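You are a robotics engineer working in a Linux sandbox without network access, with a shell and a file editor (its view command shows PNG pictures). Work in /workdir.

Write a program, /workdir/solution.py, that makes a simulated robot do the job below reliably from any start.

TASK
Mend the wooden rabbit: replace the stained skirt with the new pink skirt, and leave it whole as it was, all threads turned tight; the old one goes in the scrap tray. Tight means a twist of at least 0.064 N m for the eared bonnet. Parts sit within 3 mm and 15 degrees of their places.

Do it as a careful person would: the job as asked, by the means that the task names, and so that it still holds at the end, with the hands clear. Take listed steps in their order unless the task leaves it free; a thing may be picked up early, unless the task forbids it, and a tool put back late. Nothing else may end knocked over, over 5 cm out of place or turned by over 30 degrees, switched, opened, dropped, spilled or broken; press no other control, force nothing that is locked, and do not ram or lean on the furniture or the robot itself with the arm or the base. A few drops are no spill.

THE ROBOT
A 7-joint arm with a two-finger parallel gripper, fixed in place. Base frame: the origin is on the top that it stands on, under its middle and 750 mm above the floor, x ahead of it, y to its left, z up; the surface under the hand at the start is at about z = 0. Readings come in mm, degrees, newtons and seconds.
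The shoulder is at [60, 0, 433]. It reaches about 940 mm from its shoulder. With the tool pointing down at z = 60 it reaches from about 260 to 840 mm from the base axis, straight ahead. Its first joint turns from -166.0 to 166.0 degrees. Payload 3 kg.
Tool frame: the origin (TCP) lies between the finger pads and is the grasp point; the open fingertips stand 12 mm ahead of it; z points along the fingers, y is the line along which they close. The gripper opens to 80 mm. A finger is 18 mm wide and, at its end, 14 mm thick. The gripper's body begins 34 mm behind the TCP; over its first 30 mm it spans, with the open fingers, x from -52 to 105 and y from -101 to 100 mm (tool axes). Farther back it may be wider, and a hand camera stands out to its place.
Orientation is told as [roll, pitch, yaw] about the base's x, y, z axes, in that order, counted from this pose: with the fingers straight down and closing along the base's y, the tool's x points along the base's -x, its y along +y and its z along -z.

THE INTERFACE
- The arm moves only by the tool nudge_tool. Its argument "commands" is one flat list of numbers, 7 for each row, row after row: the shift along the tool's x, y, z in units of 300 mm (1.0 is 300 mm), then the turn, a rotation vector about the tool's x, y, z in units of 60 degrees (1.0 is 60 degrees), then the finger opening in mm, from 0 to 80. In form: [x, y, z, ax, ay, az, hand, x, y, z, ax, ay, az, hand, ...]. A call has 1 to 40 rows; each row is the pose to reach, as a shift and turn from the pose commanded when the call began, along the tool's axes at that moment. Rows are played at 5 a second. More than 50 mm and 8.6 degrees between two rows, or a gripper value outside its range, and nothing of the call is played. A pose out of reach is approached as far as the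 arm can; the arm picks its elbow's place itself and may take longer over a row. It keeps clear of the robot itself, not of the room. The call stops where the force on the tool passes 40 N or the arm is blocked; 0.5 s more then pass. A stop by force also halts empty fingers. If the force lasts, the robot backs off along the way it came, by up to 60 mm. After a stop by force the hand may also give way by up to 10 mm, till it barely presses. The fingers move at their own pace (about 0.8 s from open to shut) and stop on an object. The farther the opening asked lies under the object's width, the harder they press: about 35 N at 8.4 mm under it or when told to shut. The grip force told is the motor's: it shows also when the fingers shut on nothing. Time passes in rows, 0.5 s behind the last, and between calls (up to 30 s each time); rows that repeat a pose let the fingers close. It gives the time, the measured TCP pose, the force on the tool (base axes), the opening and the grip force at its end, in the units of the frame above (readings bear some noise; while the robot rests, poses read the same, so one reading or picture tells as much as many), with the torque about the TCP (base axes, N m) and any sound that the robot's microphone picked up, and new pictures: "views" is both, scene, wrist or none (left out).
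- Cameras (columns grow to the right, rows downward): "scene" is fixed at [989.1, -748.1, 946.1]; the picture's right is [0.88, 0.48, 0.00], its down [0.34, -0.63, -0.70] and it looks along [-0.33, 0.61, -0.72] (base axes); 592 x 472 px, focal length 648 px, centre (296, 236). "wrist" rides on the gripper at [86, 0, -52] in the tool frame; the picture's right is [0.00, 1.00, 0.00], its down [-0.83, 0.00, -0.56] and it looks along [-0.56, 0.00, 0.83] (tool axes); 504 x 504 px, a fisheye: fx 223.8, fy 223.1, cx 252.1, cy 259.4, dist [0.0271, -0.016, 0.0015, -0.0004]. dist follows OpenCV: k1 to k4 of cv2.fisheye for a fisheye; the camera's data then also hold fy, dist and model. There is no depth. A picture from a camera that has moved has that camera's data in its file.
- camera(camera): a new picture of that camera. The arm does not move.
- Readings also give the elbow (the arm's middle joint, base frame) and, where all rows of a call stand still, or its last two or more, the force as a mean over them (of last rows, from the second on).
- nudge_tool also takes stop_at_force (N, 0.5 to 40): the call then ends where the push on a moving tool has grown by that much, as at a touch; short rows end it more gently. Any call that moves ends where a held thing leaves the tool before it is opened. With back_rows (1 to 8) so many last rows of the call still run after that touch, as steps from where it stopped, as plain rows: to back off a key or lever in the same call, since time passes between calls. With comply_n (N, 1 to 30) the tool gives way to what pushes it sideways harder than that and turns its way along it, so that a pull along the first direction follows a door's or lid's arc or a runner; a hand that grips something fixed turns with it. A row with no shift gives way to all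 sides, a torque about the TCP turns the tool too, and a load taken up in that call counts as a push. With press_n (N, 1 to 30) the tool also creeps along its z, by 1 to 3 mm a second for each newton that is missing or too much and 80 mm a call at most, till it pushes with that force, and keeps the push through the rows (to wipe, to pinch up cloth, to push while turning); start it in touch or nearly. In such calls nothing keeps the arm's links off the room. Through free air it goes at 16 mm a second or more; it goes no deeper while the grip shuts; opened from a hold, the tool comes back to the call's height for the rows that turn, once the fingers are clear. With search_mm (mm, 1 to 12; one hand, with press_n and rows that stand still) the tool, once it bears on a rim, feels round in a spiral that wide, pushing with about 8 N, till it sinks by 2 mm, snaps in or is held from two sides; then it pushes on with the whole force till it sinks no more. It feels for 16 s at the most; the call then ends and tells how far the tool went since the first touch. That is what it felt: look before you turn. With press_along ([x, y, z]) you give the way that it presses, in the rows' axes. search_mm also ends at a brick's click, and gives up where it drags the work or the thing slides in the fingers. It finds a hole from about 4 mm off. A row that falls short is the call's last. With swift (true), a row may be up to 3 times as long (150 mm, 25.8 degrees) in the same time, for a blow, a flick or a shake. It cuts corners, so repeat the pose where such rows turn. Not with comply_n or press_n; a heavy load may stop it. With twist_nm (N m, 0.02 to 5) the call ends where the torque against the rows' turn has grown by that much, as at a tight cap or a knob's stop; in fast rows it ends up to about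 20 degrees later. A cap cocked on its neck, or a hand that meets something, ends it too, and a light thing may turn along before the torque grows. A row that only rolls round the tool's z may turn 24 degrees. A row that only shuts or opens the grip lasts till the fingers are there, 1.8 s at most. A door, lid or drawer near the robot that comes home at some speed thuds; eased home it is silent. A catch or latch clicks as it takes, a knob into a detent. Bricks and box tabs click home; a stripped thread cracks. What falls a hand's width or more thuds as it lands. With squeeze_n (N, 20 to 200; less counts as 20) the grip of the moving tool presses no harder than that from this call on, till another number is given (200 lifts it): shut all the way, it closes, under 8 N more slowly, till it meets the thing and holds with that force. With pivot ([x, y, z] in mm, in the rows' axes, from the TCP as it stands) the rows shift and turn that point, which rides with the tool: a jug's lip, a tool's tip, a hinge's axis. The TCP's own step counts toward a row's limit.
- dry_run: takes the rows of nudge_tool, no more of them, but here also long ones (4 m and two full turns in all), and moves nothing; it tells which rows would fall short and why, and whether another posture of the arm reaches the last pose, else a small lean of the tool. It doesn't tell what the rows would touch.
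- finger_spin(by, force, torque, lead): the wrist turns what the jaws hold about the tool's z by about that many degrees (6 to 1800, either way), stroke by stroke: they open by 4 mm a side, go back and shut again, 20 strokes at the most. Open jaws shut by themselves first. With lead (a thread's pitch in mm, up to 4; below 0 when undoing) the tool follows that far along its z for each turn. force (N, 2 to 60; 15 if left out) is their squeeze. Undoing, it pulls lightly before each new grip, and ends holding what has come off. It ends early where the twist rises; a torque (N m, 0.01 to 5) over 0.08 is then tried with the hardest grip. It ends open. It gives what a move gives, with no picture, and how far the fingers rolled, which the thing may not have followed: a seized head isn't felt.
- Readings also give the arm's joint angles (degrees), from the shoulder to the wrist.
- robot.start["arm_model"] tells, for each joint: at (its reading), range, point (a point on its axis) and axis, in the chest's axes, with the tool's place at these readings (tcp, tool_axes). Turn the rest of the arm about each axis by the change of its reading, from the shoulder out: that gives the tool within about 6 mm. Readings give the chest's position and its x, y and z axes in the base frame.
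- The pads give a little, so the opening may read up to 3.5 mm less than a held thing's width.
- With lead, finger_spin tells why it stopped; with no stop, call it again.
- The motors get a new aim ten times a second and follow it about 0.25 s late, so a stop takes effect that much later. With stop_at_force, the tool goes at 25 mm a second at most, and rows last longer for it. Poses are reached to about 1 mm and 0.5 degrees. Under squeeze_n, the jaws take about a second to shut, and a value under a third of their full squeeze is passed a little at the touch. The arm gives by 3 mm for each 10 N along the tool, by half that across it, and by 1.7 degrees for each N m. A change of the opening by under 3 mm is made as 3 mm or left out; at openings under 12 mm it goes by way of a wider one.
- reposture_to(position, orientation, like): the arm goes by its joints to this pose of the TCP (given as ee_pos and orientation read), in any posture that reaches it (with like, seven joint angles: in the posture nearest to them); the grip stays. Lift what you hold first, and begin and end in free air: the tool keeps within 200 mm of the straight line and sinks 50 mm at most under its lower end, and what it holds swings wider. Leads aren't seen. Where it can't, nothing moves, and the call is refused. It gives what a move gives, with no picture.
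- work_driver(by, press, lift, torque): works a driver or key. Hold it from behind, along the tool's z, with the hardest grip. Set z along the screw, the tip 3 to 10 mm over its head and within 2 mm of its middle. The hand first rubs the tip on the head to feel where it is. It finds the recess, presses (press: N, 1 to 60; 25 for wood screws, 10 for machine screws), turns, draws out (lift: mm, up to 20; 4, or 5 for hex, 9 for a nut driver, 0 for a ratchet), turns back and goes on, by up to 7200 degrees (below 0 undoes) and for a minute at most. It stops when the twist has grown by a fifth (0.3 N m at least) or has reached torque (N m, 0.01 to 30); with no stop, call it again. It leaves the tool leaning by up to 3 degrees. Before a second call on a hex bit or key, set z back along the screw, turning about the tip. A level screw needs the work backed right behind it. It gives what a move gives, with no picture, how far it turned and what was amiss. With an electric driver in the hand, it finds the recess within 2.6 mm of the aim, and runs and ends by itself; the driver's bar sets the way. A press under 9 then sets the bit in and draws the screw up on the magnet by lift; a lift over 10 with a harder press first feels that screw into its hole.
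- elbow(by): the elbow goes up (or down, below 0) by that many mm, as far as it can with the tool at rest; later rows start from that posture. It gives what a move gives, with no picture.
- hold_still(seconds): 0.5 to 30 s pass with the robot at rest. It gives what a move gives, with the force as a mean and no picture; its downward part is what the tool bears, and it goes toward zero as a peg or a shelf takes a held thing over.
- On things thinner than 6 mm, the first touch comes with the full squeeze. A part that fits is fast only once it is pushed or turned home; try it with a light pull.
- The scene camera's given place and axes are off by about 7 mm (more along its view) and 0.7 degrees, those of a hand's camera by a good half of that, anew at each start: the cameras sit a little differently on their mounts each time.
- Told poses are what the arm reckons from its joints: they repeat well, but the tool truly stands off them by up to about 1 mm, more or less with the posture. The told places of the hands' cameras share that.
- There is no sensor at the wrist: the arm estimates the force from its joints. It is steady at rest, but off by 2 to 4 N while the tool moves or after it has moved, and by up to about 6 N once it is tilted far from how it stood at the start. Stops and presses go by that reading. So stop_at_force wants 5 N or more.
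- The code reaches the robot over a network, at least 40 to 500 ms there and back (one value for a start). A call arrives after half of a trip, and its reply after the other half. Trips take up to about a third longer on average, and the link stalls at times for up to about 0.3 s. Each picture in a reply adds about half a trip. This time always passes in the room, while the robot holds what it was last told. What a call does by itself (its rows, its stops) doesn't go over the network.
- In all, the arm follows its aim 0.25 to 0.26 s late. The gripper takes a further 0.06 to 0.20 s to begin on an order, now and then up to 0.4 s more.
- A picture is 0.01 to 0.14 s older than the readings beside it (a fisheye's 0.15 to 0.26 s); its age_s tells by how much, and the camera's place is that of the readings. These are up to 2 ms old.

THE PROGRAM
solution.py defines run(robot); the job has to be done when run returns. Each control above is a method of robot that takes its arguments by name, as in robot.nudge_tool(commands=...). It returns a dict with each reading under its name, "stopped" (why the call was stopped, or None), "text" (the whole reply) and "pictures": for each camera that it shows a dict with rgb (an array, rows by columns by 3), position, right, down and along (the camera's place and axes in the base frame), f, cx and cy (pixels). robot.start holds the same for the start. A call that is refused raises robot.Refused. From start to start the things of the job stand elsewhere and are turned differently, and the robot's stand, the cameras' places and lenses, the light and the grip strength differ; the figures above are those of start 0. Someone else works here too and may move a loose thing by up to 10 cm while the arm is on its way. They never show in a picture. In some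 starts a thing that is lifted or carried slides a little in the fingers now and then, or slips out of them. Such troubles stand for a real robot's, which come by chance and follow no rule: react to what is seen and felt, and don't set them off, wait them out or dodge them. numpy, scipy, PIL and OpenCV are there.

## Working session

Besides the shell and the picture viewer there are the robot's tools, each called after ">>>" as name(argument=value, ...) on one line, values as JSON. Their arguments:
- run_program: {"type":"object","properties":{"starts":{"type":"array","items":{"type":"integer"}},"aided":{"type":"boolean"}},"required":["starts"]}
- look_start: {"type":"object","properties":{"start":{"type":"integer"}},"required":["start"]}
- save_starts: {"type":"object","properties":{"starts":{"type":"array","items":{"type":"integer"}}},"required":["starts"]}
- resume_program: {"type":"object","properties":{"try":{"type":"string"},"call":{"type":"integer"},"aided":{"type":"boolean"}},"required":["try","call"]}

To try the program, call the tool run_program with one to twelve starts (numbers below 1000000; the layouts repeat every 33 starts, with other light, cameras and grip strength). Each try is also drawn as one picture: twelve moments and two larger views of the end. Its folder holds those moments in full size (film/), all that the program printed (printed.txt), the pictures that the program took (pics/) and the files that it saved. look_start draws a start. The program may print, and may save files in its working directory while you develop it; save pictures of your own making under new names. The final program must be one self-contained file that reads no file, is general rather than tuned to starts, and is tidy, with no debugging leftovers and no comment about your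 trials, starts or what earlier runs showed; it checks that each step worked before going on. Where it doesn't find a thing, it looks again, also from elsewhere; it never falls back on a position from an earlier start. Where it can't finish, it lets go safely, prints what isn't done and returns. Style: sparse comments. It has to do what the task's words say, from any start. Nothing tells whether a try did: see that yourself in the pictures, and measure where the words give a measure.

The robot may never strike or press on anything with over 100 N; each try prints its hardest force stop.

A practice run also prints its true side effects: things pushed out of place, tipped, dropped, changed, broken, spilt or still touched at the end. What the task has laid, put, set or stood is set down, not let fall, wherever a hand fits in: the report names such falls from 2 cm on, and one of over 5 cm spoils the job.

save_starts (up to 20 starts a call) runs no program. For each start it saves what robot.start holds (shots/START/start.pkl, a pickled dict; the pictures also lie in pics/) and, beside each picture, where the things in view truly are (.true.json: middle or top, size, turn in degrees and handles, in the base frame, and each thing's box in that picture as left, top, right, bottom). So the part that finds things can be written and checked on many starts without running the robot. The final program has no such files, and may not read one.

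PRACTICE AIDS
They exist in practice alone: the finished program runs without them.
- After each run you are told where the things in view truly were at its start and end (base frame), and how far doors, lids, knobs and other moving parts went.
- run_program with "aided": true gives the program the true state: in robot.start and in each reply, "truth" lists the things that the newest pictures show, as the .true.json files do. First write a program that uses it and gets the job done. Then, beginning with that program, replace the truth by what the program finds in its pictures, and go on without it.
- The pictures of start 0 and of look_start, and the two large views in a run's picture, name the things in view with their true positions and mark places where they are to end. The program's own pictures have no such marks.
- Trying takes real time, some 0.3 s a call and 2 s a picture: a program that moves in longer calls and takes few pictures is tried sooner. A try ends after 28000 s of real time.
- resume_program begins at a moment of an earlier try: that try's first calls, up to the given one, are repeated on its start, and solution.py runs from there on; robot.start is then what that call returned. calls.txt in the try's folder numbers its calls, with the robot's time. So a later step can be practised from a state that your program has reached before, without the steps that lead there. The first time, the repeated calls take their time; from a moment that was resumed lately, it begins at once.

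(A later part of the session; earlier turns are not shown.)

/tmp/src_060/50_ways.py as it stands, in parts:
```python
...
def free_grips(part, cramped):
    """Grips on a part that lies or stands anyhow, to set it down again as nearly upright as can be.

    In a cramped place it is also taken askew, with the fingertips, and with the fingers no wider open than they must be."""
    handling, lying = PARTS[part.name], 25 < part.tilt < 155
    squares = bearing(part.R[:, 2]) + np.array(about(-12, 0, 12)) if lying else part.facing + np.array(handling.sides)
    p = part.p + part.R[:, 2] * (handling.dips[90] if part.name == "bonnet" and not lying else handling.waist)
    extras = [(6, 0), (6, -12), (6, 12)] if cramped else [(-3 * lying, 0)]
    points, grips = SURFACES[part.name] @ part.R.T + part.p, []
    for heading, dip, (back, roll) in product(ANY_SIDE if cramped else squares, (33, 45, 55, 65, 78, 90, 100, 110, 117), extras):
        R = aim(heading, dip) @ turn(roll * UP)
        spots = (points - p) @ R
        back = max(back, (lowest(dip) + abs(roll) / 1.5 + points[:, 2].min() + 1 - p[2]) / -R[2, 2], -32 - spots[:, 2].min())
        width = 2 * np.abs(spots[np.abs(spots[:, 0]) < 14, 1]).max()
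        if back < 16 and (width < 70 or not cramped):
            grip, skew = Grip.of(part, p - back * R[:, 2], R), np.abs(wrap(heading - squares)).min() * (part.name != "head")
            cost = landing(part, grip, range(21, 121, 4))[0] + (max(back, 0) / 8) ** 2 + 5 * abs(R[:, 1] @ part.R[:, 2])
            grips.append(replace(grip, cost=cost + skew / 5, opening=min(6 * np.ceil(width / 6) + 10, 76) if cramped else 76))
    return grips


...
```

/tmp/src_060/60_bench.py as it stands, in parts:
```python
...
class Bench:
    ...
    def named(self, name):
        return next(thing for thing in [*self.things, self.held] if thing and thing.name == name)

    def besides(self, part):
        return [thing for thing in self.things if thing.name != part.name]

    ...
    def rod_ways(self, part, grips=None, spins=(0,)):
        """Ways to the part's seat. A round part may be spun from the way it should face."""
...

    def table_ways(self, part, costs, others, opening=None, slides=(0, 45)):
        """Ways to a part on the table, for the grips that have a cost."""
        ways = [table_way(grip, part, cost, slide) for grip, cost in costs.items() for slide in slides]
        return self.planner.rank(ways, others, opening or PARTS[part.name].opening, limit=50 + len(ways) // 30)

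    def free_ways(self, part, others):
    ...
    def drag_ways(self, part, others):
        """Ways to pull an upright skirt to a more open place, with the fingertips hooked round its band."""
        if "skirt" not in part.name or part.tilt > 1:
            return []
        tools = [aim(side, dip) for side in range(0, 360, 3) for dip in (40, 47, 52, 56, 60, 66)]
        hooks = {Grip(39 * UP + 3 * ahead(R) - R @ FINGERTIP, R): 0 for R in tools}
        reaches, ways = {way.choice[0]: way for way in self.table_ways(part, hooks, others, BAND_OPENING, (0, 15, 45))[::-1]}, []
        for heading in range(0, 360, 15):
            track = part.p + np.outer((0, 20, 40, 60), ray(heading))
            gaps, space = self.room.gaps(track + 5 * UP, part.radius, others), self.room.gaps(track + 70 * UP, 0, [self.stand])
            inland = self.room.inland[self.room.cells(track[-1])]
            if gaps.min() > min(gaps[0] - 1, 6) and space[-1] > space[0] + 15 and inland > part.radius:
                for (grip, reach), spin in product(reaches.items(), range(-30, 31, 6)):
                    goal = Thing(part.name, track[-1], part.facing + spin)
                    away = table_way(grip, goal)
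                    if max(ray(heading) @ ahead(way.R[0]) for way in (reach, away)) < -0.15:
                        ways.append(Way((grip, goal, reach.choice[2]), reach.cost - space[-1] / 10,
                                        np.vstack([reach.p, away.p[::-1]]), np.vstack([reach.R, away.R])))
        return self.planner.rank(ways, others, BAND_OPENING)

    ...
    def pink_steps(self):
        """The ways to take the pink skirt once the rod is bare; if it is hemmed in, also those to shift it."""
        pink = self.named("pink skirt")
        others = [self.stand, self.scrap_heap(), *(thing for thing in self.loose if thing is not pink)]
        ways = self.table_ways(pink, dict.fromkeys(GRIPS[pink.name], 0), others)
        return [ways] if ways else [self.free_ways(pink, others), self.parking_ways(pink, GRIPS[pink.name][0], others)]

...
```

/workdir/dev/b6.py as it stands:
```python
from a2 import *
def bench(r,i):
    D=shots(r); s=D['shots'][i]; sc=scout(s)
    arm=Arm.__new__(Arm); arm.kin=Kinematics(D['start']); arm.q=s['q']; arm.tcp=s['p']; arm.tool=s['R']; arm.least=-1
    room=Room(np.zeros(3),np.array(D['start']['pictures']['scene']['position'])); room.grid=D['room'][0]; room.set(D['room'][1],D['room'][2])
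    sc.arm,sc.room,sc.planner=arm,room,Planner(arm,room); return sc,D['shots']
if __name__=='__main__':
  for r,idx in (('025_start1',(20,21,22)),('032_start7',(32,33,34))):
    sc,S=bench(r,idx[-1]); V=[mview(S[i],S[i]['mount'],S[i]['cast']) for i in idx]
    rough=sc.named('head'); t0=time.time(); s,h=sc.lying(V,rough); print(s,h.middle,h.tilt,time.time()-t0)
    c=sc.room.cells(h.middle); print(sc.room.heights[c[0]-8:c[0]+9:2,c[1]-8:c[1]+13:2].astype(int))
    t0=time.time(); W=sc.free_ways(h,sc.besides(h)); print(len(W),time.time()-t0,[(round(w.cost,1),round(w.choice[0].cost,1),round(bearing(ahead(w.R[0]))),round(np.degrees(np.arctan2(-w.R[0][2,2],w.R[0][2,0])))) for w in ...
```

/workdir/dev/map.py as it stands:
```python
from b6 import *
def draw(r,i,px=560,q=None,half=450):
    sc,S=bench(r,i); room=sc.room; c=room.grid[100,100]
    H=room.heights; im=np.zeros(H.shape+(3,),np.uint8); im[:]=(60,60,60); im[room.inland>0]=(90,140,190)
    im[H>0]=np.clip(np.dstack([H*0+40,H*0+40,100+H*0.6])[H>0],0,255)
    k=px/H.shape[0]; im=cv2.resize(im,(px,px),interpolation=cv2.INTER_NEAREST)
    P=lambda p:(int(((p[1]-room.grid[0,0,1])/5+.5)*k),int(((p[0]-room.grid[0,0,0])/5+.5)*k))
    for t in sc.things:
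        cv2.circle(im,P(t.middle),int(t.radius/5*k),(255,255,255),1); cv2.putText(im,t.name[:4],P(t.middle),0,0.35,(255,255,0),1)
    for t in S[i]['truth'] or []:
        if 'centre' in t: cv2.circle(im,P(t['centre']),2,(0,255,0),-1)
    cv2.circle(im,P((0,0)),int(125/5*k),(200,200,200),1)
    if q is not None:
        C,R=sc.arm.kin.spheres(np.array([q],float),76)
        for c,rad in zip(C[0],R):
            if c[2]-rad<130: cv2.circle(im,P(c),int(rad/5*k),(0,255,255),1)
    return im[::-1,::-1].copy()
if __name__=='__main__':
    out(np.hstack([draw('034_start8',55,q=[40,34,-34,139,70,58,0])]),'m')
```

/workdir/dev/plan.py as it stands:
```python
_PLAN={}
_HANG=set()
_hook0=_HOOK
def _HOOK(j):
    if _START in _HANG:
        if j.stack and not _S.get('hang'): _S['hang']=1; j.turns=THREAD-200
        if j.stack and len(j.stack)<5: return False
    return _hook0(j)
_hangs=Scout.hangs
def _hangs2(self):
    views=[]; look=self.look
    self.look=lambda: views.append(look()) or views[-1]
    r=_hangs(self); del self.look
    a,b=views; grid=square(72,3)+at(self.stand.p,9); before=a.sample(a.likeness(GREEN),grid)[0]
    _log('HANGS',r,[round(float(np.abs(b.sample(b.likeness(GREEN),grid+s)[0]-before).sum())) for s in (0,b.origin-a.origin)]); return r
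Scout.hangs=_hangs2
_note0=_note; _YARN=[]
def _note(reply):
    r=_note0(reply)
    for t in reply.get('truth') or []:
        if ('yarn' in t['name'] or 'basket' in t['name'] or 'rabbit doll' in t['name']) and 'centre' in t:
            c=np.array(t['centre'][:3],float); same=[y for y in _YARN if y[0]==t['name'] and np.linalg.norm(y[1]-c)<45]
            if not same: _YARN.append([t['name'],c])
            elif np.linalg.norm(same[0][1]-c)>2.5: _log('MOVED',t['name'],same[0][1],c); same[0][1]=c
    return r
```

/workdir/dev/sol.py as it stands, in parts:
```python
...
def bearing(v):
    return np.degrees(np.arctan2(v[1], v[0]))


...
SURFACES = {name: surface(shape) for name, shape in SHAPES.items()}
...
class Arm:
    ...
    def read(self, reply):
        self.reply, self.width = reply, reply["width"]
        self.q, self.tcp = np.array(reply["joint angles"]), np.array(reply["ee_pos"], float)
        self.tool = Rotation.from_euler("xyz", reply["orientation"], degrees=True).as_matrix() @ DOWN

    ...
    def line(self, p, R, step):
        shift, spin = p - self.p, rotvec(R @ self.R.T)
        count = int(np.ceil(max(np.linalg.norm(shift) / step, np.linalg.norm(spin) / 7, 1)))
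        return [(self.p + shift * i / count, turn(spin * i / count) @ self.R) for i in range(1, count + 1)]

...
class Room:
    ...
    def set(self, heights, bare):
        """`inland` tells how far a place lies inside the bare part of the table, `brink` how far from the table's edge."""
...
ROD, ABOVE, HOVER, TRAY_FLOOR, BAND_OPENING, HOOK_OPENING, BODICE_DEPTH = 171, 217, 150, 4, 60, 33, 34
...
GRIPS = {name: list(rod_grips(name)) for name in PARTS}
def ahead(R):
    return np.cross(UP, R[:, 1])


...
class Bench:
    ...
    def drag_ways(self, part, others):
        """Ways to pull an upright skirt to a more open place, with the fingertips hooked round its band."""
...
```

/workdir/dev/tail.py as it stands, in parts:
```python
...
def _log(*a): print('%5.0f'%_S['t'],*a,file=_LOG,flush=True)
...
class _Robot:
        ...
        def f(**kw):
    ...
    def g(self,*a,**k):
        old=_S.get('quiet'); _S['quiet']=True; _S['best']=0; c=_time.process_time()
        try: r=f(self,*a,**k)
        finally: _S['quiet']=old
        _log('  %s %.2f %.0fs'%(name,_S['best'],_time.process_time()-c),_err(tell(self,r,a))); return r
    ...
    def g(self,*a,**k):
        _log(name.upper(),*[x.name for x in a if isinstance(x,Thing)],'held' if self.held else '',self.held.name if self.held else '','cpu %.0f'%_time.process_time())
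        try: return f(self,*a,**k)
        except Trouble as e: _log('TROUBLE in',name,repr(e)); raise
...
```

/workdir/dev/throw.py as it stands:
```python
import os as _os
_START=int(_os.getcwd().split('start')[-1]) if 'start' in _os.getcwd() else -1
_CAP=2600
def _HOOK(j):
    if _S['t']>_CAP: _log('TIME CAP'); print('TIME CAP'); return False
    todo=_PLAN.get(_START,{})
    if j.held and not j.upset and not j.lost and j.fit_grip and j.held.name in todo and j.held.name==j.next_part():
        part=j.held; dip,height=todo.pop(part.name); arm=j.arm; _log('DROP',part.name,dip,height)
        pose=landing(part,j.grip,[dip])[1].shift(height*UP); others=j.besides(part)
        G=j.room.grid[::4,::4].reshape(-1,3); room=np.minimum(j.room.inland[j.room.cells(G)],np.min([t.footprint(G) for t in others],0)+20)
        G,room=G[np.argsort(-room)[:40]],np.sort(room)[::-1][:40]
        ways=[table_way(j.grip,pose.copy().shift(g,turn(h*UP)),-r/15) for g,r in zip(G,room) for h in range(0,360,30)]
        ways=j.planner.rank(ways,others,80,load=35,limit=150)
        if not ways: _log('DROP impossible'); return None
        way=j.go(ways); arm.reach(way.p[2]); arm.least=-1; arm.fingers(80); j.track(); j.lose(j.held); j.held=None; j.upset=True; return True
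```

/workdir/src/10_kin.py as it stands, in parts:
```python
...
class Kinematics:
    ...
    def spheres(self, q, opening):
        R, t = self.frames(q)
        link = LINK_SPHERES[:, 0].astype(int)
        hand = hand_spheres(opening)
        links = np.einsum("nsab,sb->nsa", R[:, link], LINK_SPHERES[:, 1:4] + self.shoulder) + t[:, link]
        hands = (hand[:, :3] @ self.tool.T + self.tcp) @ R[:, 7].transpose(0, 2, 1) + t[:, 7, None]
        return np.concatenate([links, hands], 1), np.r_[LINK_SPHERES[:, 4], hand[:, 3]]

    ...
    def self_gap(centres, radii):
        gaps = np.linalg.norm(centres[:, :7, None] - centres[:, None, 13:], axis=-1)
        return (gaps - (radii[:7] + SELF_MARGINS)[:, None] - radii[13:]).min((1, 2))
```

```bash
cd /workdir; sed -n 222,236p runs/062_start244/log.txt | cut -c1-260; echo; sed -n 330,425p runs/062_start241/log.txt | sed 's/  */ /g; s/reposture_to it found no way there; nothing moved//' | cut -c1-170
```

```text
  368     #194 nudge 20  [440.5, -60.8, 216.9] F [0.2, 0.7, 0.7] Tz 0.07 w 43.2 [-22  10   5 142  27  57   3] 
  369     #195 repos 0  [439.4, -61.4, 217.6] F [0.9, 0.9, 0.9] Tz 0.17 w 43.2 [-22   9   4 142  27  57   3] 
  374     #196 nudge 20  [346.0, -93.2, 150.2] F [0.5, 1.2, 0.3] Tz 0.03 w 43.2 [-28  14  -2 153  40  49  13] 
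  374     #197 repos 0  [346.0, -93.3, 150.1] F [0.4, 1.3, 0.4] Tz 0.01 w 43.2 [-28  14  -2 153  40  49  13] 
  374   went way 0 of 1234 cost 4.1 heading 100 dip 51 dq [ 2  0 -2  0  0  1  0]
  375     #199 picture 30
  375   check_grip 1.35 0s collar at [346 -95 136] err [ 0.4 -0.8  3.4] f -265 df -2 tilt 5/6
  376     #200 nudge 1  [344.2, -92.7, 149.9] F [-0.2, 0.4, 0.6] Tz -0.03 w 43.2 [-29  14  -2 154  42  49  12] 
  382     #201 nudge 25 f7 [344.5, -93.1, 25.6] F [-0.8, 0.8, 1.0] Tz -0.06 w 43.2 [-33  39   4 143  50  37   0] 
  384     #202 nudge 20 f5 [344.7, -93.2, 15.3] F [-1.2, 0.9, 1.4] Tz -0.08 w 43.2 [-33  41   4 142  51  36  -1] stopped in row 8: the force on the tool passed its limit at 40 N (the 
  385     #203 nudge 1  [344.8, -93.4, 16.4] F [-1.6, 0.8, 0.7] Tz -0.08 w 43.2 [-33  41   4 142  51  36  -1] 
  386     #204 nudge 1  [344.7, -93.3, 16.4] F [-1.6, 0.8, 0.8] Tz -0.07 w 66.2 [-33  41   4 142  51  36  -1] 
  389     #205 nudge 13 f7 [344.5, -93.6, 80.0] F [-1.2, 1.0, 0.3] Tz -0.05 w 66.2 [-32  28   2 148  47  42   5] 
  390     #206 nudge 3  [344.5, -92.9, 150.5] F [0.5, 1.3, -0.8] Tz 0.09 w 66.2 [-30  14   0 154  41  49  12] 
  391     #208 picture 31

 528 step at call 282
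 528 FETCH pink skirt cpu 62
 535 #283 repos 0 [429.9, 32.2, 131.6] F [0.9, -0.7, 1.3] Tz -0.04 w 65.8 [-14 20 17 144 -7 38 -70] 
 537 #284 repos 0 [283.1, 134.8, 177.0] F [-1.1, -1.1, -0.1] Tz -0.21 w 65.8 [ 16 5 3 160 30 51 -42] 
 537 #285 REFUSED  [ 16. 5. 3. 160. 30. 51. -42.] [ 68. 22. -44. 163. 34. 65. -14.]
 539 #286 repos 0 [210.2, 110.6, 151.0] F [-1.0, -0.8, 0.8] Tz -0.21 w 65.8 [ 43 13 -21 162 32 58 -28] 
 539 #287 REFUSED  [ 43. 13. -21. 162. 32. 58. -28.] [ 68. 22. -44. 163. 34. 65. -14.]
 540 #288 repos 0 [186.6, 90.4, 147.8] F [-1.8, -0.9, 1.2] Tz -0.3 w 65.8 [ 53 17 -30 162 32 61 -20] 
 540 #289 REFUSED  [ 53. 17. -30. 162. 32. 61. -20.] [ 68. 22. -44. 163. 34. 65. -14.]
 541 #290 repos 0 [208.1, 117.3, 162.9] F [-3.0, -1.7, 0.4] Tz -0.43 w 65.8 [ 52 14 -26 158 27 65 -18] 
 541 #291 REFUSED  [ 52. 14. -26. 158. 27. 65. -18.] [ -0. 15. 14. 165. 11. 57. 4.]
 543 #292 repos 0 [188.0, 86.4, 153.4] F [-1.7, -0.4, 0.9] Tz -0.14 w 65.8 [ 25 15 -5 162 19 61 -7] 
 543 #293 REFUSED  [ 25. 15. -5. 162. 19. 61. -7.] [ -0. 15. 14. 165. 11. 57. 4.]
 544 #294 repos 0 [179.7, 76.7, 150.8] F [-1.5, -1.8, 1.1] Tz -0.27 w 65.8 [ 12 15 4 163 15 59 -1] 
 544 #295 REFUSED  [ 12. 15. 4. 163. 15. 59. -1.] [ -0. 15. 14. 165. 11. 57. 4.]
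 546 #296 repos 0 [199.2, 86.4, 147.1] F [-1.1, -2.8, 1.2] Tz -0.37 w 65.8 [ -6 14 25 163 4 54 5] 
 546 #297 REFUSED  [ -6. 14. 25. 163. 4. 54. 5.] [-15. 16. 26. 165. 6. 57. 8.]
 546 #298 REFUSED  [ -6. 14. 25. 163. 4. 54. 5.] [-15. 16. 26. 165. 6. 57. 8.]
 546 #299 REFUSED  [ -6. 14. 25. 163. 4. 54. 5.] [-15. 16. 26. 165. 6. 57. 8.]
 546 #300 REFUSED  [ -6. 14. 25. 163. 4. 54. 5.] [ 28. 15. -10. 164. 19. 59. -2.]
 548 #301 repos 0 [182.2, 75.7, 147.3] F [-2.1, -1.1, 1.1] Tz -0.19 w 65.8 [ 10 14 8 164 12 56 1] 
 548 #302 REFUSED  [ 10. 14. 8. 164. 12. 56. 1.] [ 28. 15. -10. 164. 19. 59. -2.]
 549 #303 repos 0 [176.1, 72.3, 147.8] F [-1.3, -1.8, 1.8] Tz -0.22 w 65.8 [ 19 14 -1 164 16 57 0] 
 549 #304 REFUSED  [ 19. 14. -1. 164. 16. 57. -0.] [ 28. 15. -10. 164. 19. 59. -2.]
 549 #305 REFUSED  [ 19. 14. -1. 164. 16. 57. -0.] [ 28. 15. -11. 164. 20. 59. -3.]
 549 #306 REFUSED  [ 19. 14. -1. 164. 16. 57. -0.] [ 28. 15. -11. 164. 20. 59. -3.]
 549 #307 REFUSED  [ 19. 14. -1. 164. 16. 57. -0.] [ 28. 15. -11. 164. 20. 59. -3.]
 549 #308 REFUSED  [ 19. 14. -1. 164. 16. 57. -0.] [ 30. 15. -12. 164. 20. 59. -3.]
 549 #309 REFUSED  [ 19. 14. -1. 164. 16. 57. -0.] [ 30. 15. -12. 164. 20. 59. -3.]
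 549 #310 REFUSED  [ 19. 14. -1. 164. 16. 57. -0.] [ 30. 15. -12. 164. 20. 59. -3.]
 551 #311 repos 0 [416.5, 305.6, 227.0] F [-1.6, 0.6, -0.2] Tz -0.07 w 65.8 [ 28 8 15 147 58 16 19] 
 553 #312 repos 0 [411.8, 418.3, 431.6] F [-2.5, 0.0, -0.2] Tz -0.07 w 65.8 [ 39 1 28 130 101 -25 37] 
 556 #313 repos 0 [173.2, 69.1, 149.9] F [-1.2, -0.7, 1.4] Tz -0.09 w 65.8 [-22 34 45 156 152 -28 51] 
 556 went way 6 of 10 cost 16.5 heading -0 dip 117 dq [0 0 0 0 0 0 0]
 557 #314 nudge 1 [173.3, 69.5, 149.7] F [-1.3, -1.0, 1.0] Tz -0.12 w 75.9 [-22 34 45 156 152 -28 51] 
 558 #316 picture 50
 558 locate 1.46 0s pink skirt at [172 70 0] err [ 0.3 0.9 -0. ] f -194 df -167 tilt 0/0
 559 #317 nudge 1 [173.0, 70.4, 149.7] F [-1.3, -1.0, 0.9] Tz -0.09 w 75.9 [-23 34 45 156 152 -28 51] 
 560 #318 nudge 15 f7 [173.0, 69.5, 125.6] F [-1.2, -1.2, 1.6] Tz 0.01 w 75.9 [-17 38 40 154 149 -25 54] out of reach, approached as far as the arm can: row 6 (row 6: the
 560 TROUBLE in fetch OutOfReach('a pose was out of reach')
 560 step at call 318
 560 RECOVER cpu 65
 563 #320 nudge 1 [173.1, 69.5, 125.6] F [-1.1, -1.2, 1.5] Tz 0.0 w 75.9 [-17 38 40 154 149 -25 54] 
 565 #321 nudge 19 f9 [173.2, 69.8, 155.1] F [-0.3, -0.7, 0.6] Tz -0.31 w 75.9 [-24 33 46 156 153 -29 50] out of reach, approached as far as the arm can: row 7 (row 7: th
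 565 step at call 321
 565 FETCH pink skirt cpu 68
 573 #322 repos 0 [504.3, -83.5, 303.7] F [-1.5, -0.8, 1.0] Tz -0.09 w 75.9 [-29 7 35 136 125 -25 44] 
 576 #323 repos 0 [449.8, 81.7, 173.3] F [-0.9, 0.6, 0.0] Tz 0.05 w 75.9 [ 30 11 -12 153 79 14 22] 
 576 #324 REFUSED  [ 30. 11. -12. 153. 79. 14. 22.] [ 90. 15. -60. 170. 34. 53. -1.]
 578 #325 repos 0 [317.2, 114.2, 135.3] F [-0.6, 0.0, 1.6] Tz -0.03 w 75.9 [ 57 12 -33 162 56 33 11] 
 578 #326 REFUSED  [ 57. 12. -33. 162. 56. 33. 11.] [ 90. 15. -60. 170. 34. 53. -1.]
 579 #327 repos 0 [243.1, 101.5, 134.9] F [-0.5, -0.4, 0.8] Tz -0.11 w 75.9 [ 70 13 -43 166 43 42 6] 
 579 #328 REFUSED  [ 70. 13. -43. 166. 43. 42. 6.] [ 90. 15. -60. 170. 34. 53. -1.]
 581 #329 repos 0 [289.8, 168.9, 151.2] F [-1.6, 0.3, 1.3] Tz -0.04 w 75.9 [ 52 6 -17 166 88 27 21] 
 583 #330 repos 0 [291.3, 172.9, 183.6] F [-1.9, 0.5, 0.2] Tz 0.02 w 75.9 [ 55 -2 -12 166 135 11 35] 
 586 #331 repos 0 [174.9, 70.4, 150.5] F [0.0, -1.9, 0.3] Tz -0.17 w 75.9 [ -7 32 38 154 154 -30 39] 
 586 went way 1 of 55 cost 19.2 heading 18 dip 117 dq [-1 0 1 0 0 0 0]
 587 #332 nudge 1 [175.0, 70.5, 150.4] F [-0.8, -1.3, 1.1] Tz -0.15 w 69.7 [ -7 32 38 154 154 -30 39] 
 588 #334 picture 51
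 588 locate 1.48 0s pink skirt at [172 70 0] err [ 0.3 0.9 -0. ] f -194 df -167 tilt 0/0
 589 #335 nudge 1 [175.0, 70.4, 150.3] F [-0.8, -1.1, 1.3] Tz -0.17 w 69.7 [ -7 32 38 154 154 -30 39] 
 591 #336 nudge 14 f7 [175.1, 71.0, 109.6] F [-0.3, -0.3, 1.3] Tz 0.05 w 69.7 [ 0 39 31 151 148 -25 45] out of reach, approached as far as the arm can: row 9 (row 9: the 
 591 TROUBLE in fetch OutOfReach('a pose was out of reach')
 591 step at call 336
 591 RECOVER cpu 72
 594 #338 nudge 1 [175.1, 71.0, 109.7] F [-0.3, -0.3, 1.3] Tz 0.06 w 69.7 [ 0 39 31 151 148 -25 45] 
 597 #339 nudge 22 f9 [173.9, 70.8, 181.5] F [-0.6, -1.5, 0.6] Tz -0.24 w 69.7 [ -9 24 38 155 164 -33 29] out of reach, approached as far as the arm can: row 16 (row 16: 
 597 step at call 339
 597 FETCH pink skirt cpu 75
 607 #340 repos 0 [335.6, 94.3, 205.8] F [-1.9, -0.6, 0.2] Tz 0.02 w 69.7 [ 33 1 12 166 106 -12 -4] 
 608 #341 repos 0 [285.1, 150.0, 127.7] F [-0.2, 0.1, 0.1] Tz -0.01 w 69.7 [ 51 11 -17 164 69 27 -9] 
 610 #342 repos 0 [177.0, 69.6, 149.7] F [-2.1, -1.0, 0.1] Tz -0.26 w 69.7 [ 70 23 -46 162 35 66 -16] 
 610 went way 0 of 55 cost 24.2 heading 180 dip 33 dq [ 3 1 -2 0 2 1 -1]
 611 #343 nudge 1 [177.1, 69.8, 149.7] F [-1.9, -0.9, 0.2] Tz -0.26 w 69.7 [ 70 23 -46 162 35 66 -16] 
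 612 #345 picture 52
 612 locate 1.58 0s pink skirt at [172 69 0] err [ 0.5 -0.3 -0. ] f -194 df -167 tilt 0/0
 613 #346 nudge 1 [177.5, 69.0, 149.4] F [-1.5, -2.0, 0.0] Tz -0.34 w 69.7 [ 70 24 -46 162 34 67 -16] 
 617 #347 nudge 15 f7 [177.4, 68.8, 79.8] F [-2.4, -2.4, 0.7] Tz -0.21 w 69.7 [ 62 40 -32 155 47 63 -25] 
 618 #349 picture 53
 618 locate 1.55 0s pink skirt at [172 69 0] err [ 0.2 -0.1 -0. ] f -194 df -167 tilt 0/0
 619 #350 nudge 1 [177.4, 68.8, 79.6] F [-2.5, -2.3, 0.7] Tz -0.2 w 69.7 [ 62 40 -32 155 47 63 -25] 
 622 #351 nudge 11 f7 [176.8, 69.3, 27.4] F [-2.1, -2.1, 0.6] Tz -0.2 w 69.7 [ 58 51 -25 148 53 60 -29] 
 623 #352 nudge 3 f5 [177.1, 69.0, 24.3] F [-2.0, -2.5, 1.3] Tz -0.23 w 69.7 [ 57 52 -24 148 54 60 -29] 
 625 #353 nudge 1 [177.1, 69.1, 24.3] F [-2.1, -2.6, 1.4] Tz -0.23 w 54.3 [ 57 52 -24 148 54 60 -29] 
 628 #354 nudge 12 f7 [177.2, 68.8, 80.1] F [-2.5, -2.0, -0.3] Tz -0.44 w 54.3 [ 62 40 -32 155 47 63 -25] 
 630 #355 nudge 8 [177.3, 68.9, 150.1] F [-1.5, -1.8, 0.3] Tz -0.51 w 54.3 [ 70 23 -45 162 34 67 -15] 
 630 step at call 355
 630 PARK held pink skirt cpu 80
 631 #357 picture 54
 631 check_grip 1.54 0s pink skirt at [173 68 125] err [ 0.7 -0.8 1. ] f -194 df -167 tilt 4/3
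 636 #358 nudge 17 [266.0, 86.1, 178.1] F [-2.2, -0.6, -0.6] Tz -0.27 w 54.3 [ 60 15 -54 159 45 68 -15] 
 638 #359 repos 0 [265.7, 85.9, 178.1] F [-2.6, -0.3, -0.6] Tz -0.25 w 54.3 [ 45 10 -40 160 41 64 -12] 
 642 #360 nudge 20 [365.6, 31.0, 238.0] F [-3.7, 1.0, -0.8] Tz -0.31 w 54.3 [ 34 -1 -49 157 49 64 -9] 
 643 #361 repos 0 [365.8, 31.0, 237.5] F [-3.9, 1.2, -1.1] Tz -0.29 w 54.3 [ 34 -1 -49 157 49 64 -9] 
 649 #362 nudge 23 [423.9, -90.7, 326.1] F [-3.3, 1.0, -1.4] Tz -0.18 w 54.3 [ 18 -19 -54 156 51 56 -2] 
 650 #363 repos 0 [423.7, -91.2, 325.8] F [-3.8, 0.7, -1.7] Tz -0.18 w 54.3 [ 1 -14 -37 155 56 62 -6] 
```

```bash
cd /workdir; sed -i 's/def table_ways(self, part, costs, others, opening=None, slides=(0, 45)):/def table_ways(self, part, costs, others, opening=None, slides=(0, 15, 45)):/' src/60_bench.py
cd dev; cat > t2.py <<'E'
from map import *
def info(W):
    if not W: return 'none'
    w=W[0]; g=w.choice[0]; return '%4.1f(%d) slide %d head %.0f roll %.0f off %s self %s'%(w.cost,len(W),w.choice[2],bearing(ahead(w.R[0])),np.degrees(np.arcsin(g.R[2,1])),g.p.round(),sc.arm.kin.self_gap(*sc.arm.kin.spheres(w.q,76)).round())
for r,i in (('051_start142',41),('062_start241',49),('062_start274',42)):
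    sc,S=bench(r,i); pink=sc.named('pink skirt'); sc.wanted=[]; sc.wrong=None; print(r,[t.name for t in sc.stack])
    for x,y in ((172,69),(165,68),(160,67),(150,66),(175,0),(190,0)):
        pink.p=np.array([x,y,0.]); o=sc.besides(pink)
        t=time.time(); F=sc.free_ways(pink,o); t=time.time()-t
        print(x,y,'fit',info(sc.table_ways(pink,dict.fromkeys(GRIPS[pink.name],0),o)),'| free',info(F),'%.1fs'%t,flush=True)
E
timeout 560 python t2.py
```

```text
051_start142 ['stand']
172 69 fit  7.2(5) slide 15 head 178 roll 0 off [ 0.  0. 21.] self [15. 22. 11.] | free  7.2(7) slide 15 head 178 roll 0 off [ 1. -0. 21.] self [15. 23. 12.] 0.9s
165 68 fit  8.6(10) slide 15 head 178 roll 0 off [ 0.  0. 21.] self [ 8. 15.  5.] | free  8.4(10) slide 15 head 178 roll 0 off [ 1. -0. 21.] self [ 8. 16.  5.] 0.8s
160 67 fit none | free 10.6(35) slide 15 head 180 roll 0 off [ 5. -1. 24.] self [ 9. 15.  4.] 3.4s
150 66 fit none | free 15.0(5) slide 15 head 179 roll -10 off [13. -1. 29.] self [ 5. 21. 10.] 3.3s
175 0 fit none | free 13.6(11) slide 0 head -163 roll -10 off [13.  3. 29.] self [9. 6. 5.] 3.4s
190 0 fit none | free  9.6(7) slide 0 head -158 roll 0 off [ 1.  0. 21.] self [ 7. 14. 14.] 0.8s
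062_start241 ['stand']
172 69 fit  6.9(6) slide 15 head 180 roll 0 off [ 0.  0. 21.] self [16. 22. 11.] | free  7.0(9) slide 15 head 180 roll 0 off [ 1. -0. 21.] self [16. 23. 12.] 0.9s
165 68 fit  8.8(12) slide 15 head 180 roll 0 off [ 0.  0. 21.] self [ 9. 16.  5.] | free  8.5(12) slide 15 head 180 roll 0 off [ 1. -0. 21.] self [ 9. 16.  5.] 0.9s
160 67 fit none | free 10.5(46) slide 15 head 180 roll 0 off [ 5.  0. 24.] self [ 9. 15.  4.] 3.6s
150 66 fit none | free 13.7(6) slide 15 head 179 roll -10 off [13.  1. 29.] self [ 5. 21. 10.] 3.6s
175 0 fit none | free 13.0(10) slide 0 head -163 roll -10 off [12.  5. 29.] self [9. 6. 4.] 3.6s
190 0 fit  9.4(1) slide 0 head -156 roll -0 off [ 0.  0. 21.] self [ 5. 13. 14.] | free  9.0(7) slide 0 head -156 roll 0 off [ 1.  0. 21.] self [ 6. 13. 14.] 0.9s
062_start274 ['stand']
172 69 fit  7.8(6) slide 15 head -179 roll 0 off [ 0.  0. 21.] self [17. 23. 12.] | free  7.8(15) slide 15 head -179 roll 0 off [ 1.  0. 21.] self [17. 23. 12.] 0.9s
165 68 fit  8.4(6) slide 15 head -179 roll 0 off [ 0.  0. 21.] self [10. 16.  5.] | free  8.2(6) slide 15 head -179 roll 0 off [ 1.  0. 21.] self [10. 16.  5.] 0.9s
160 67 fit none | free 10.4(48) slide 15 head 180 roll 0 off [ 5.  0. 24.] self [ 9. 15.  4.] 3.7s
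150 66 fit none | free 13.6(12) slide 15 head 179 roll -10 off [13.  2. 29.] self [ 6. 21. 10.] 3.6s
175 0 fit none | free 13.5(11) slide 0 head -163 roll -10 off [11.  6. 29.] self [9. 6. 5.] 3.5s
190 0 fit none | free 10.6(35) slide 0 head 25 roll 0 off [ 1.  0. 22.] self [ 6.  5. 20.] 3.8s
```

```bash
cd /workdir; python - <<'E'
p='src/60_bench.py'; s=open(p).read()
s=s.replace("def table_ways(self, part, costs, others, opening=None, slides=(0, 15, 45)):","def table_ways(self, part, costs, others, opening=None):")
s=s.replace("for grip, cost in costs.items() for slide in slides]","for grip, cost in costs.items() for slide in (0, 15, 45)]")
s=s.replace("limit=50 + len(ways) // 30)","limit=70 + len(ways) // 30)")
s=s.replace("self.table_ways(part, hooks, others, BAND_OPENING, (0, 15, 45))","self.table_ways(part, hooks, others, BAND_OPENING)")
open(p,'w').write(s)
E
diff src/60_bench.py /tmp/src_060/60_bench.py
cat > /tmp/ev2.py <<'E'
import sys; sys.path.insert(0,'/workdir/dev')
from map import *
import glob,os
done=set()
for r in sorted(glob.glob('/workdir/runs/0[456]*_start*'))[::-1]:
    r=os.path.basename(r); lay=int(r.split('start')[1])%33
    if lay in done: continue
    try: sc,S=bench(r,12)
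    except Exception as e: continue
    if len(sc.stack)<6 or len(sc.loose)<2: continue
    done.add(lay); line=[]
    info=lambda W:'%4.1f'%W[0].cost if W else 'none'
    W=sc.pink_steps(); line.append('pink '+info(W[0])+(' s%d'%W[0][0].choice[2] if W[0] else '')+('' if len(W)==1 else ' free'))
    for name in ('stained skirt','pink skirt','bodice','collar','head'):
        line.append(name[:4]+' '+info(sc.rod_ways(sc.named(name))))
    line.append('bonn '+'/'.join(info(sc.rod_ways(sc.named('bonnet'),[g])) for g in GRIPS['bonnet']))
    print('%2d'%lay,'  '.join(line),flush=True)
E
cd dev; timeout 280 python /tmp/ev2.py | sort -n > /tmp/new.txt; cd ..; mv src src_new; cp -r /tmp/src_058 src; (cd dev; timeout 280 python /tmp/ev2.py | sort -n > /tmp/old.txt); rm -rf src; mv src_new src; paste -d'|' <(cut -c1-22 /tmp/old.txt | awk '{printf "%-24s\n",$0}') /tmp/new.txt; echo; diff <(sed 's/.*  stai/stai/' /tmp/old.txt) <(sed 's/.*  stai/stai/' /tmp/new.txt) | head -30
```

```text
77c77
<     def table_ways(self, part, costs, others, opening=None):
---
>     def table_ways(self, part, costs, others, opening=None, slides=(0, 45)):
79,80c79,80
<         ways = [table_way(grip, part, cost, slide) for grip, cost in costs.items() for slide in (0, 15, 45)]
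<         return self.planner.rank(ways, others, opening or PARTS[part.name].opening, limit=70 + len(ways) // 30)
---
>         ways = [table_way(grip, part, cost, slide) for grip, cost in costs.items() for slide in slides]
>         return self.planner.rank(ways, others, opening or PARTS[part.name].opening, limit=50 + len(ways) // 30)
116c116
<         reaches, ways = {way.choice[0]: way for way in self.table_ways(part, hooks, others, BAND_OPENING)[::-1]}, []
---
>         reaches, ways = {way.choice[0]: way for way in self.table_ways(part, hooks, others, BAND_OPENING, (0, 15, 45))[::-1]}, []
 0 pink  1.5 s0  stai   | 0 pink  1.5 s0  stai  5.3  pink  2.1  bodi  1.8  coll  2.5  head  5.4  bonn  1.6/ 2.1
 1 pink  0.9 s0  stai   | 1 pink  0.9 s0  stai  2.2  pink  1.7  bodi  4.0  coll  2.7  head  6.6  bonn  1.8/ 1.3
 2 pink  2.7 s0  stai   | 2 pink  2.7 s0  stai  1.0  pink  1.1  bodi  4.3  coll  2.5  head  6.7  bonn  0.8/ 1.2
 3 pink  1.1 s0  stai   | 3 pink  1.1 s0  stai  3.1  pink  1.6  bodi  3.0  coll  2.5  head  6.3  bonn  1.0/ 0.6
 4 pink  0.9 s0  stai   | 4 pink  0.9 s0  stai  3.5  pink  2.1  bodi  3.6  coll  2.5  head  6.7  bonn  0.7/ 1.0
 5 pink  0.9 s0  stai   | 5 pink  0.9 s0  stai  3.1  pink  1.4  bodi  3.9  coll  2.7  head  6.5  bonn  1.2/ 1.0
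 6 pink  1.0 s0  stai   | 6 pink  1.0 s0  stai  3.7  pink  2.1  bodi  4.6  coll  2.5  head  6.8  bonn  0.8/ 0.7
 7 pink  9.3 s0  stai   | 7 pink  9.3 s0  stai  4.9  pink  3.1  bodi  2.6  coll  2.8  head  6.4  bonn  5.3/ 3.0
 8 pink  3.5 s0 free    | 8 pink  3.5 s0 free  stai  2.2  pink  2.3  bodi  3.3  coll  3.6  head  7.3  bonn  6.7/ 7.6
 9 pink  0.8 s0  stai   | 9 pink  0.8 s0  stai  6.4  pink  1.3  bodi  1.6  coll  2.5  head  5.4  bonn  3.3/ 0.8
10 pink 10.0 s0  stai   |10 pink  8.6 s15  stai  3.8  pink  4.0  bodi  3.3  coll  3.4  head  6.4  bonn  5.3/ 7.7
11 pink  3.2 s0  stai   |11 pink  3.2 s0  stai  2.7  pink  2.8  bodi  4.3  coll  3.5  head 10.6  bonn  7.9/ 8.5
12 pink  2.0 s0 free    |12 pink  2.0 s0 free  stai  2.2  pink  1.3  bodi  4.5  coll  2.6  head  6.5  bonn  1.3/ 1.8
13 pink  1.6 s0  stai   |13 pink  1.6 s0  stai  3.1  pink  3.2  bodi  1.8  coll  2.6  head  5.5  bonn  5.1/ 2.5
14 pink  4.0 s0  stai   |14 pink  4.0 s0  stai  1.7  pink  1.5  bodi  4.0  coll  2.5  head  6.6  bonn  0.9/ 1.9
15 pink none free  sta  |15 pink 13.5 s15 free  stai  4.7  pink  4.8  bodi  4.9  coll  2.8  head  8.2  bonn  7.6/ 9.2
16 pink  3.0 s0  stai   |16 pink  3.0 s0  stai  3.4  pink  3.3  bodi  2.8  coll  2.6  head  5.7  bonn  5.8/ 1.6
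17 pink  1.4 s0  stai   |17 pink  1.4 s0  stai  3.0  pink  1.8  bodi  1.6  coll  2.5  head  5.4  bonn  1.1/ 2.6
18 pink  5.4 s0  stai   |18 pink  5.4 s0  stai  3.1  pink  3.2  bodi  3.1  coll  2.6  head  6.7  bonn  9.2/ 1.9
19 pink  1.2 s0  stai   |19 pink  1.2 s0  stai  2.6  pink  1.7  bodi  3.6  coll  2.6  head  6.5  bonn  1.1/ 0.8
20 pink  1.0 s0  stai   |20 pink  1.0 s0  stai  4.5  pink  2.1  bodi  3.2  coll  2.5  head  6.4  bonn  1.1/ 0.7
21 pink  1.3 s0  stai   |21 pink  1.3 s0  stai  1.9  pink  1.4  bodi  1.6  coll  2.5  head  5.7  bonn  2.0/ 1.4
22 pink none free  sta  |22 pink none free  stai  1.6  pink  1.6  bodi  2.5  coll  2.5  head  6.2  bonn  2.9/ 1.0
23 pink  0.8 s0  stai   |23 pink  0.8 s0  stai  2.0  pink  1.9  bodi  3.0  coll  2.4  head  6.5  bonn  0.7/ 1.3
24 pink  0.7 s0  stai   |24 pink  0.7 s0  stai  3.9  pink  1.3  bodi  2.7  coll  2.5  head  6.2  bonn  0.9/ 2.0
25 pink  0.7 s0  stai   |25 pink  0.7 s0  stai  2.0  pink  1.3  bodi  3.3  coll  2.6  head  6.6  bonn  1.1/ 2.4
26 pink  0.8 s0  stai   |26 pink  0.8 s0  stai  1.8  pink  1.2  bodi  3.0  coll  2.5  head  6.3  bonn  1.0/ 0.7
27 pink  2.0 s0  stai   |27 pink  2.0 s0  stai  1.6  pink  1.5  bodi  2.0  coll  2.5  head  5.8  bonn  2.1/ 0.7
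28 pink  0.7 s0  stai   |28 pink  0.7 s0  stai  1.9  pink  1.8  bodi  4.6  coll  2.5  head  6.9  bonn  1.0/ 0.7
29 pink  1.1 s0  stai   |29 pink  1.1 s0  stai  8.9  pink  1.7  bodi  2.8  coll  2.6  head  6.3  bonn  1.3/ 0.7
30 pink  3.4 s0 free    |30 pink  3.4 s0 free  stai  5.6  pink  2.8  bodi  6.5  coll  4.6  head  9.9  bonn none/ 7.3
31 pink  5.3 s0  stai   |31 pink  5.3 s0  stai  1.6  pink  1.3  bodi  2.8  coll  2.6  head  6.4  bonn  1.1/ 3.8
32 pink  0.9 s0  stai   |32 pink  0.9 s0  stai  2.7  pink  1.4  bodi  2.2  coll  2.7  head  6.0  bonn  2.3/ 0.9

9c9
< stai  2.2  pink  2.3  bodi  3.3  coll  3.6  head  7.3  bonn  6.0/ 7.6
---
> stai  2.2  pink  2.3  bodi  3.3  coll  3.6  head  7.3  bonn  6.7/ 7.6
11,12c11,12
< stai  3.8  pink  4.0  bodi  3.3  coll  3.4  head  6.4  bonn  5.2/ 7.7
< stai  2.7  pink  2.8  bodi  4.3  coll  3.5  head 10.6  bonn  7.1/ 8.5
---
> stai  3.8  pink  4.0  bodi  3.3  coll  3.4  head  6.4  bonn  5.3/ 7.7
> stai  2.7  pink  2.8  bodi  4.3  coll  3.5  head 10.6  bonn  7.9/ 8.5
14c14
< stai  3.1  pink  3.2  bodi  1.8  coll  2.6  head  5.5  bonn  5.0/ 2.5
---
> stai  3.1  pink  3.2  bodi  1.8  coll  2.6  head  5.5  bonn  5.1/ 2.5
16c16
< stai  4.7  pink  4.8  bodi  4.9  coll  2.8  head  8.2  bonn  7.2/ 9.2
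---
> stai  4.7  pink  4.8  bodi  4.9  coll  2.8  head  8.2  bonn  7.6/ 9.2
31c31
< stai  5.6  pink  2.8  bodi  6.5  coll  4.6  head  9.9  bonn 10.0/ 7.3
---
> stai  5.6  pink  2.8  bodi  6.5  coll  4.6  head  9.9  bonn none/ 7.3
```

```bash
cd /workdir; cat > dev/t3.py <<'E'
from map import *
import glob,os
def info(W):
    if not W: return 'none'
    w=W[0]; g=w.choice[0]; return '%4.1f(%d) slide %d head %.0f dip %.0f roll %.0f off %s open %d'%(w.cost,len(W),w.choice[2],bearing(ahead(w.R[0])),np.degrees(np.arctan2(-w.R[0][2,2],w.R[0][2,0])),np.degrees(np.arcsin(g.R[2,1])),g.p.round(),g.opening)
for r in sorted(glob.glob('/workdir/runs/0[3456]*_start*'))[::-1]:
    r=os.path.basename(r); lay=int(r.split('start')[1])%33
    if lay not in (15,22,8,12,30,7) or r<'039': continue
    try: sc,S=bench(r,12)
    except Exception as e: continue
    if len(sc.stack)<6 or len(sc.loose)<2: continue
    pink=sc.named('pink skirt'); W=sc.pink_steps()
    print(lay,r,pink.p.round(),info(W[0]),'| drag',info(sc.drag_ways(pink,sc.besides(pink))) if lay in(15,22) else '',flush=True)
E
cd dev; timeout 280 python t3.py | sort -n | cut -c1-200
```

```text
7 041_start7 [394.  55.  -0.]  8.5(15) slide 0 head 33 dip 33 roll -0 off [ 0.  0. 21.] open 76 | drag 
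7 047_start106 [396.  55.   0.]  9.3(16) slide 0 head 32 dip 33 roll 0 off [ 0.  0. 21.] open 76 | drag 
8 039_start41 [260. 160.   0.]  4.9(203) slide 0 head -33 dip 100 roll 0 off [ 0.  0. 21.] open 76 | drag 
8 041_start8 [261. 161.   0.]  2.9(276) slide 0 head 148 dip 90 roll 0 off [ 0.  0. 21.] open 76 | drag 
8 047_start107 [262. 160.   0.]  4.9(184) slide 0 head 150 dip 90 roll -0 off [ 0.  0. 21.] open 76 | drag 
8 051_start140 [261. 160.   0.]  4.4(222) slide 0 head 159 dip 90 roll 0 off [ 0.  0. 21.] open 76 | drag 
8 053_start206 [261. 160.   0.]  5.3(177) slide 0 head 51 dip 78 roll 0 off [ 0.  0. 21.] open 76 | drag 
8 062_start239 [262. 160.  -0.]  3.5(257) slide 0 head 156 dip 90 roll 0 off [ 0.  0. 21.] open 76 | drag 
12 039_start45 [596.  -4.   0.]  1.6(637) slide 0 head 19 dip 100 roll 0 off [ 0.  0. 21.] open 76 | drag 
12 041_start12 [597.  -4.   0.]  2.2(645) slide 0 head 23 dip 110 roll 0 off [ 0.  0. 22.] open 76 | drag 
12 047_start111 [595.  -3.   0.]  2.0(637) slide 0 head 23 dip 100 roll -0 off [ 0.  0. 21.] open 76 | drag 
12 053_start210 [597.  -3.  -0.]  1.7(634) slide 0 head 22 dip 100 roll 0 off [ 0.  0. 21.] open 76 | drag 
12 062_start243 [596.  -3.   0.]  2.0(605) slide 0 head 22 dip 100 roll 0 off [ 0.  0. 21.] open 76 | drag 
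15 041_start15 [146. 225.   0.] 20.0(5) slide 15 head -91 dip 65 roll 5 off [ 1.  2. 26.] open 70 | drag 25.0(30) slide 15 head -101 dip 56 roll 0 off [-1. -4. 54.] open 76
15 041_start48 [147. 225.   0.] 18.2(11) slide 15 head -178 dip 56 roll -7 off [ 3.  1. 26.] open 76 | drag 18.7(60) slide 15 head -102 dip 52 roll 0 off [-1. -3. 54.] open 76
15 042_start114 [147. 225.  -0.] 18.9(12) slide 15 head -178 dip 56 roll -7 off [ 3.  1. 26.] open 76 | drag 23.0(24) slide 15 head -104 dip 56 roll 0 off [-0. -4. 54.] open 76
15 051_start147 [146. 225.   0.] 16.2(12) slide 15 head -178 dip 56 roll -7 off [ 3.  1. 26.] open 76 | drag 24.2(30) slide 15 head -102 dip 56 roll 0 off [-1. -4. 54.] open 76
15 053_start213 [146. 224.   0.] 13.5(11) slide 15 head -178 dip 56 roll -7 off [ 3.  1. 26.] open 76 | drag 25.3(42) slide 15 head -104 dip 56 roll 0 off [-1. -4. 54.] open 76
22 048_start121 [734. -21.   0.]  1.9(86) slide 0 head 35 dip 33 roll 0 off [ 0.  0. 21.] open 76 | drag -14.0(212) slide 0 head -64 dip 66 roll 0 off [ 3. -5. 54.] open 76
22 049_start121 [ 673. -176.   22.] none | drag none
30 039_start63 [271.  37.   0.]  2.6(152) slide 0 head -105 dip 78 roll 0 off [ 0.  0. 21.] open 76 | drag 
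30 041_start63 [271.  37.   0.]  3.2(160) slide 0 head 119 dip 78 roll 0 off [ 0.  0. 21.] open 76 | drag 
30 041_start96 [271.  38.   0.]  3.1(165) slide 0 head 119 dip 78 roll 0 off [ 0.  0. 21.] open 76 | drag 
30 042_start129 [270.  38.  -0.]  3.6(130) slide 0 head 120 dip 78 roll -0 off [ 0.  0. 21.] open 76 | drag 
30 051_start162 [270.  37.   0.]  3.0(153) slide 0 head 118 dip 78 roll -0 off [ 0.  0. 21.] open 76 | drag 
30 059_start228 [269.  38.   0.]  3.5(154) slide 0 head 120 dip 78 roll 0 off [ 0.  0. 21.] open 76 | drag 
30 059_start261 [270.  38.  -0.]  3.2(98) slide 0 head 117 dip 78 roll 0 off [ 0.  0. 21.] open 76 | drag 
30 059_start294 [271.  38.   0.]  2.9(134) slide 0 head 118 dip 78 roll -0 off [ 0.  0. 21.] open 76 | drag 
30 062_start393 [271.  38.   0.]  3.4(167) slide 0 head 121 dip 78 roll 0 off [ 0.  0. 21.] open 76 | drag 
```

```bash
cd /workdir; python - <<'E'
p='src/50_ways.py'; s=open(p).read()
s=s.replace('''    points, grips = SURFACES[part.name] @ part.R.T + part.p, []
''','''    points, grips = SURFACES[part.name] @ part.R.T + part.p, []
    shallowest = 10 if "skirt" in part.name and not lying else 16  # fingertips on a cone's near side squeeze it away
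''')
s=s.replace("if back < 16 and (width < 70 or not cramped):","if back < shallowest and (width < 70 or not cramped):")
open(p,'w').write(s)
E
cat > dev/stop_pink.py <<'E'
_hook1=_HOOK
def _HOOK(j):
    if any(t.name=='pink skirt' for t in j.stack): _log('STOP pink on'); print('pink on'); return False
    return _hook1(j)
E
dev/mk.sh dev/throw.py dev/plan.py dev/stop_pink.py
```

```text
(no output)
```

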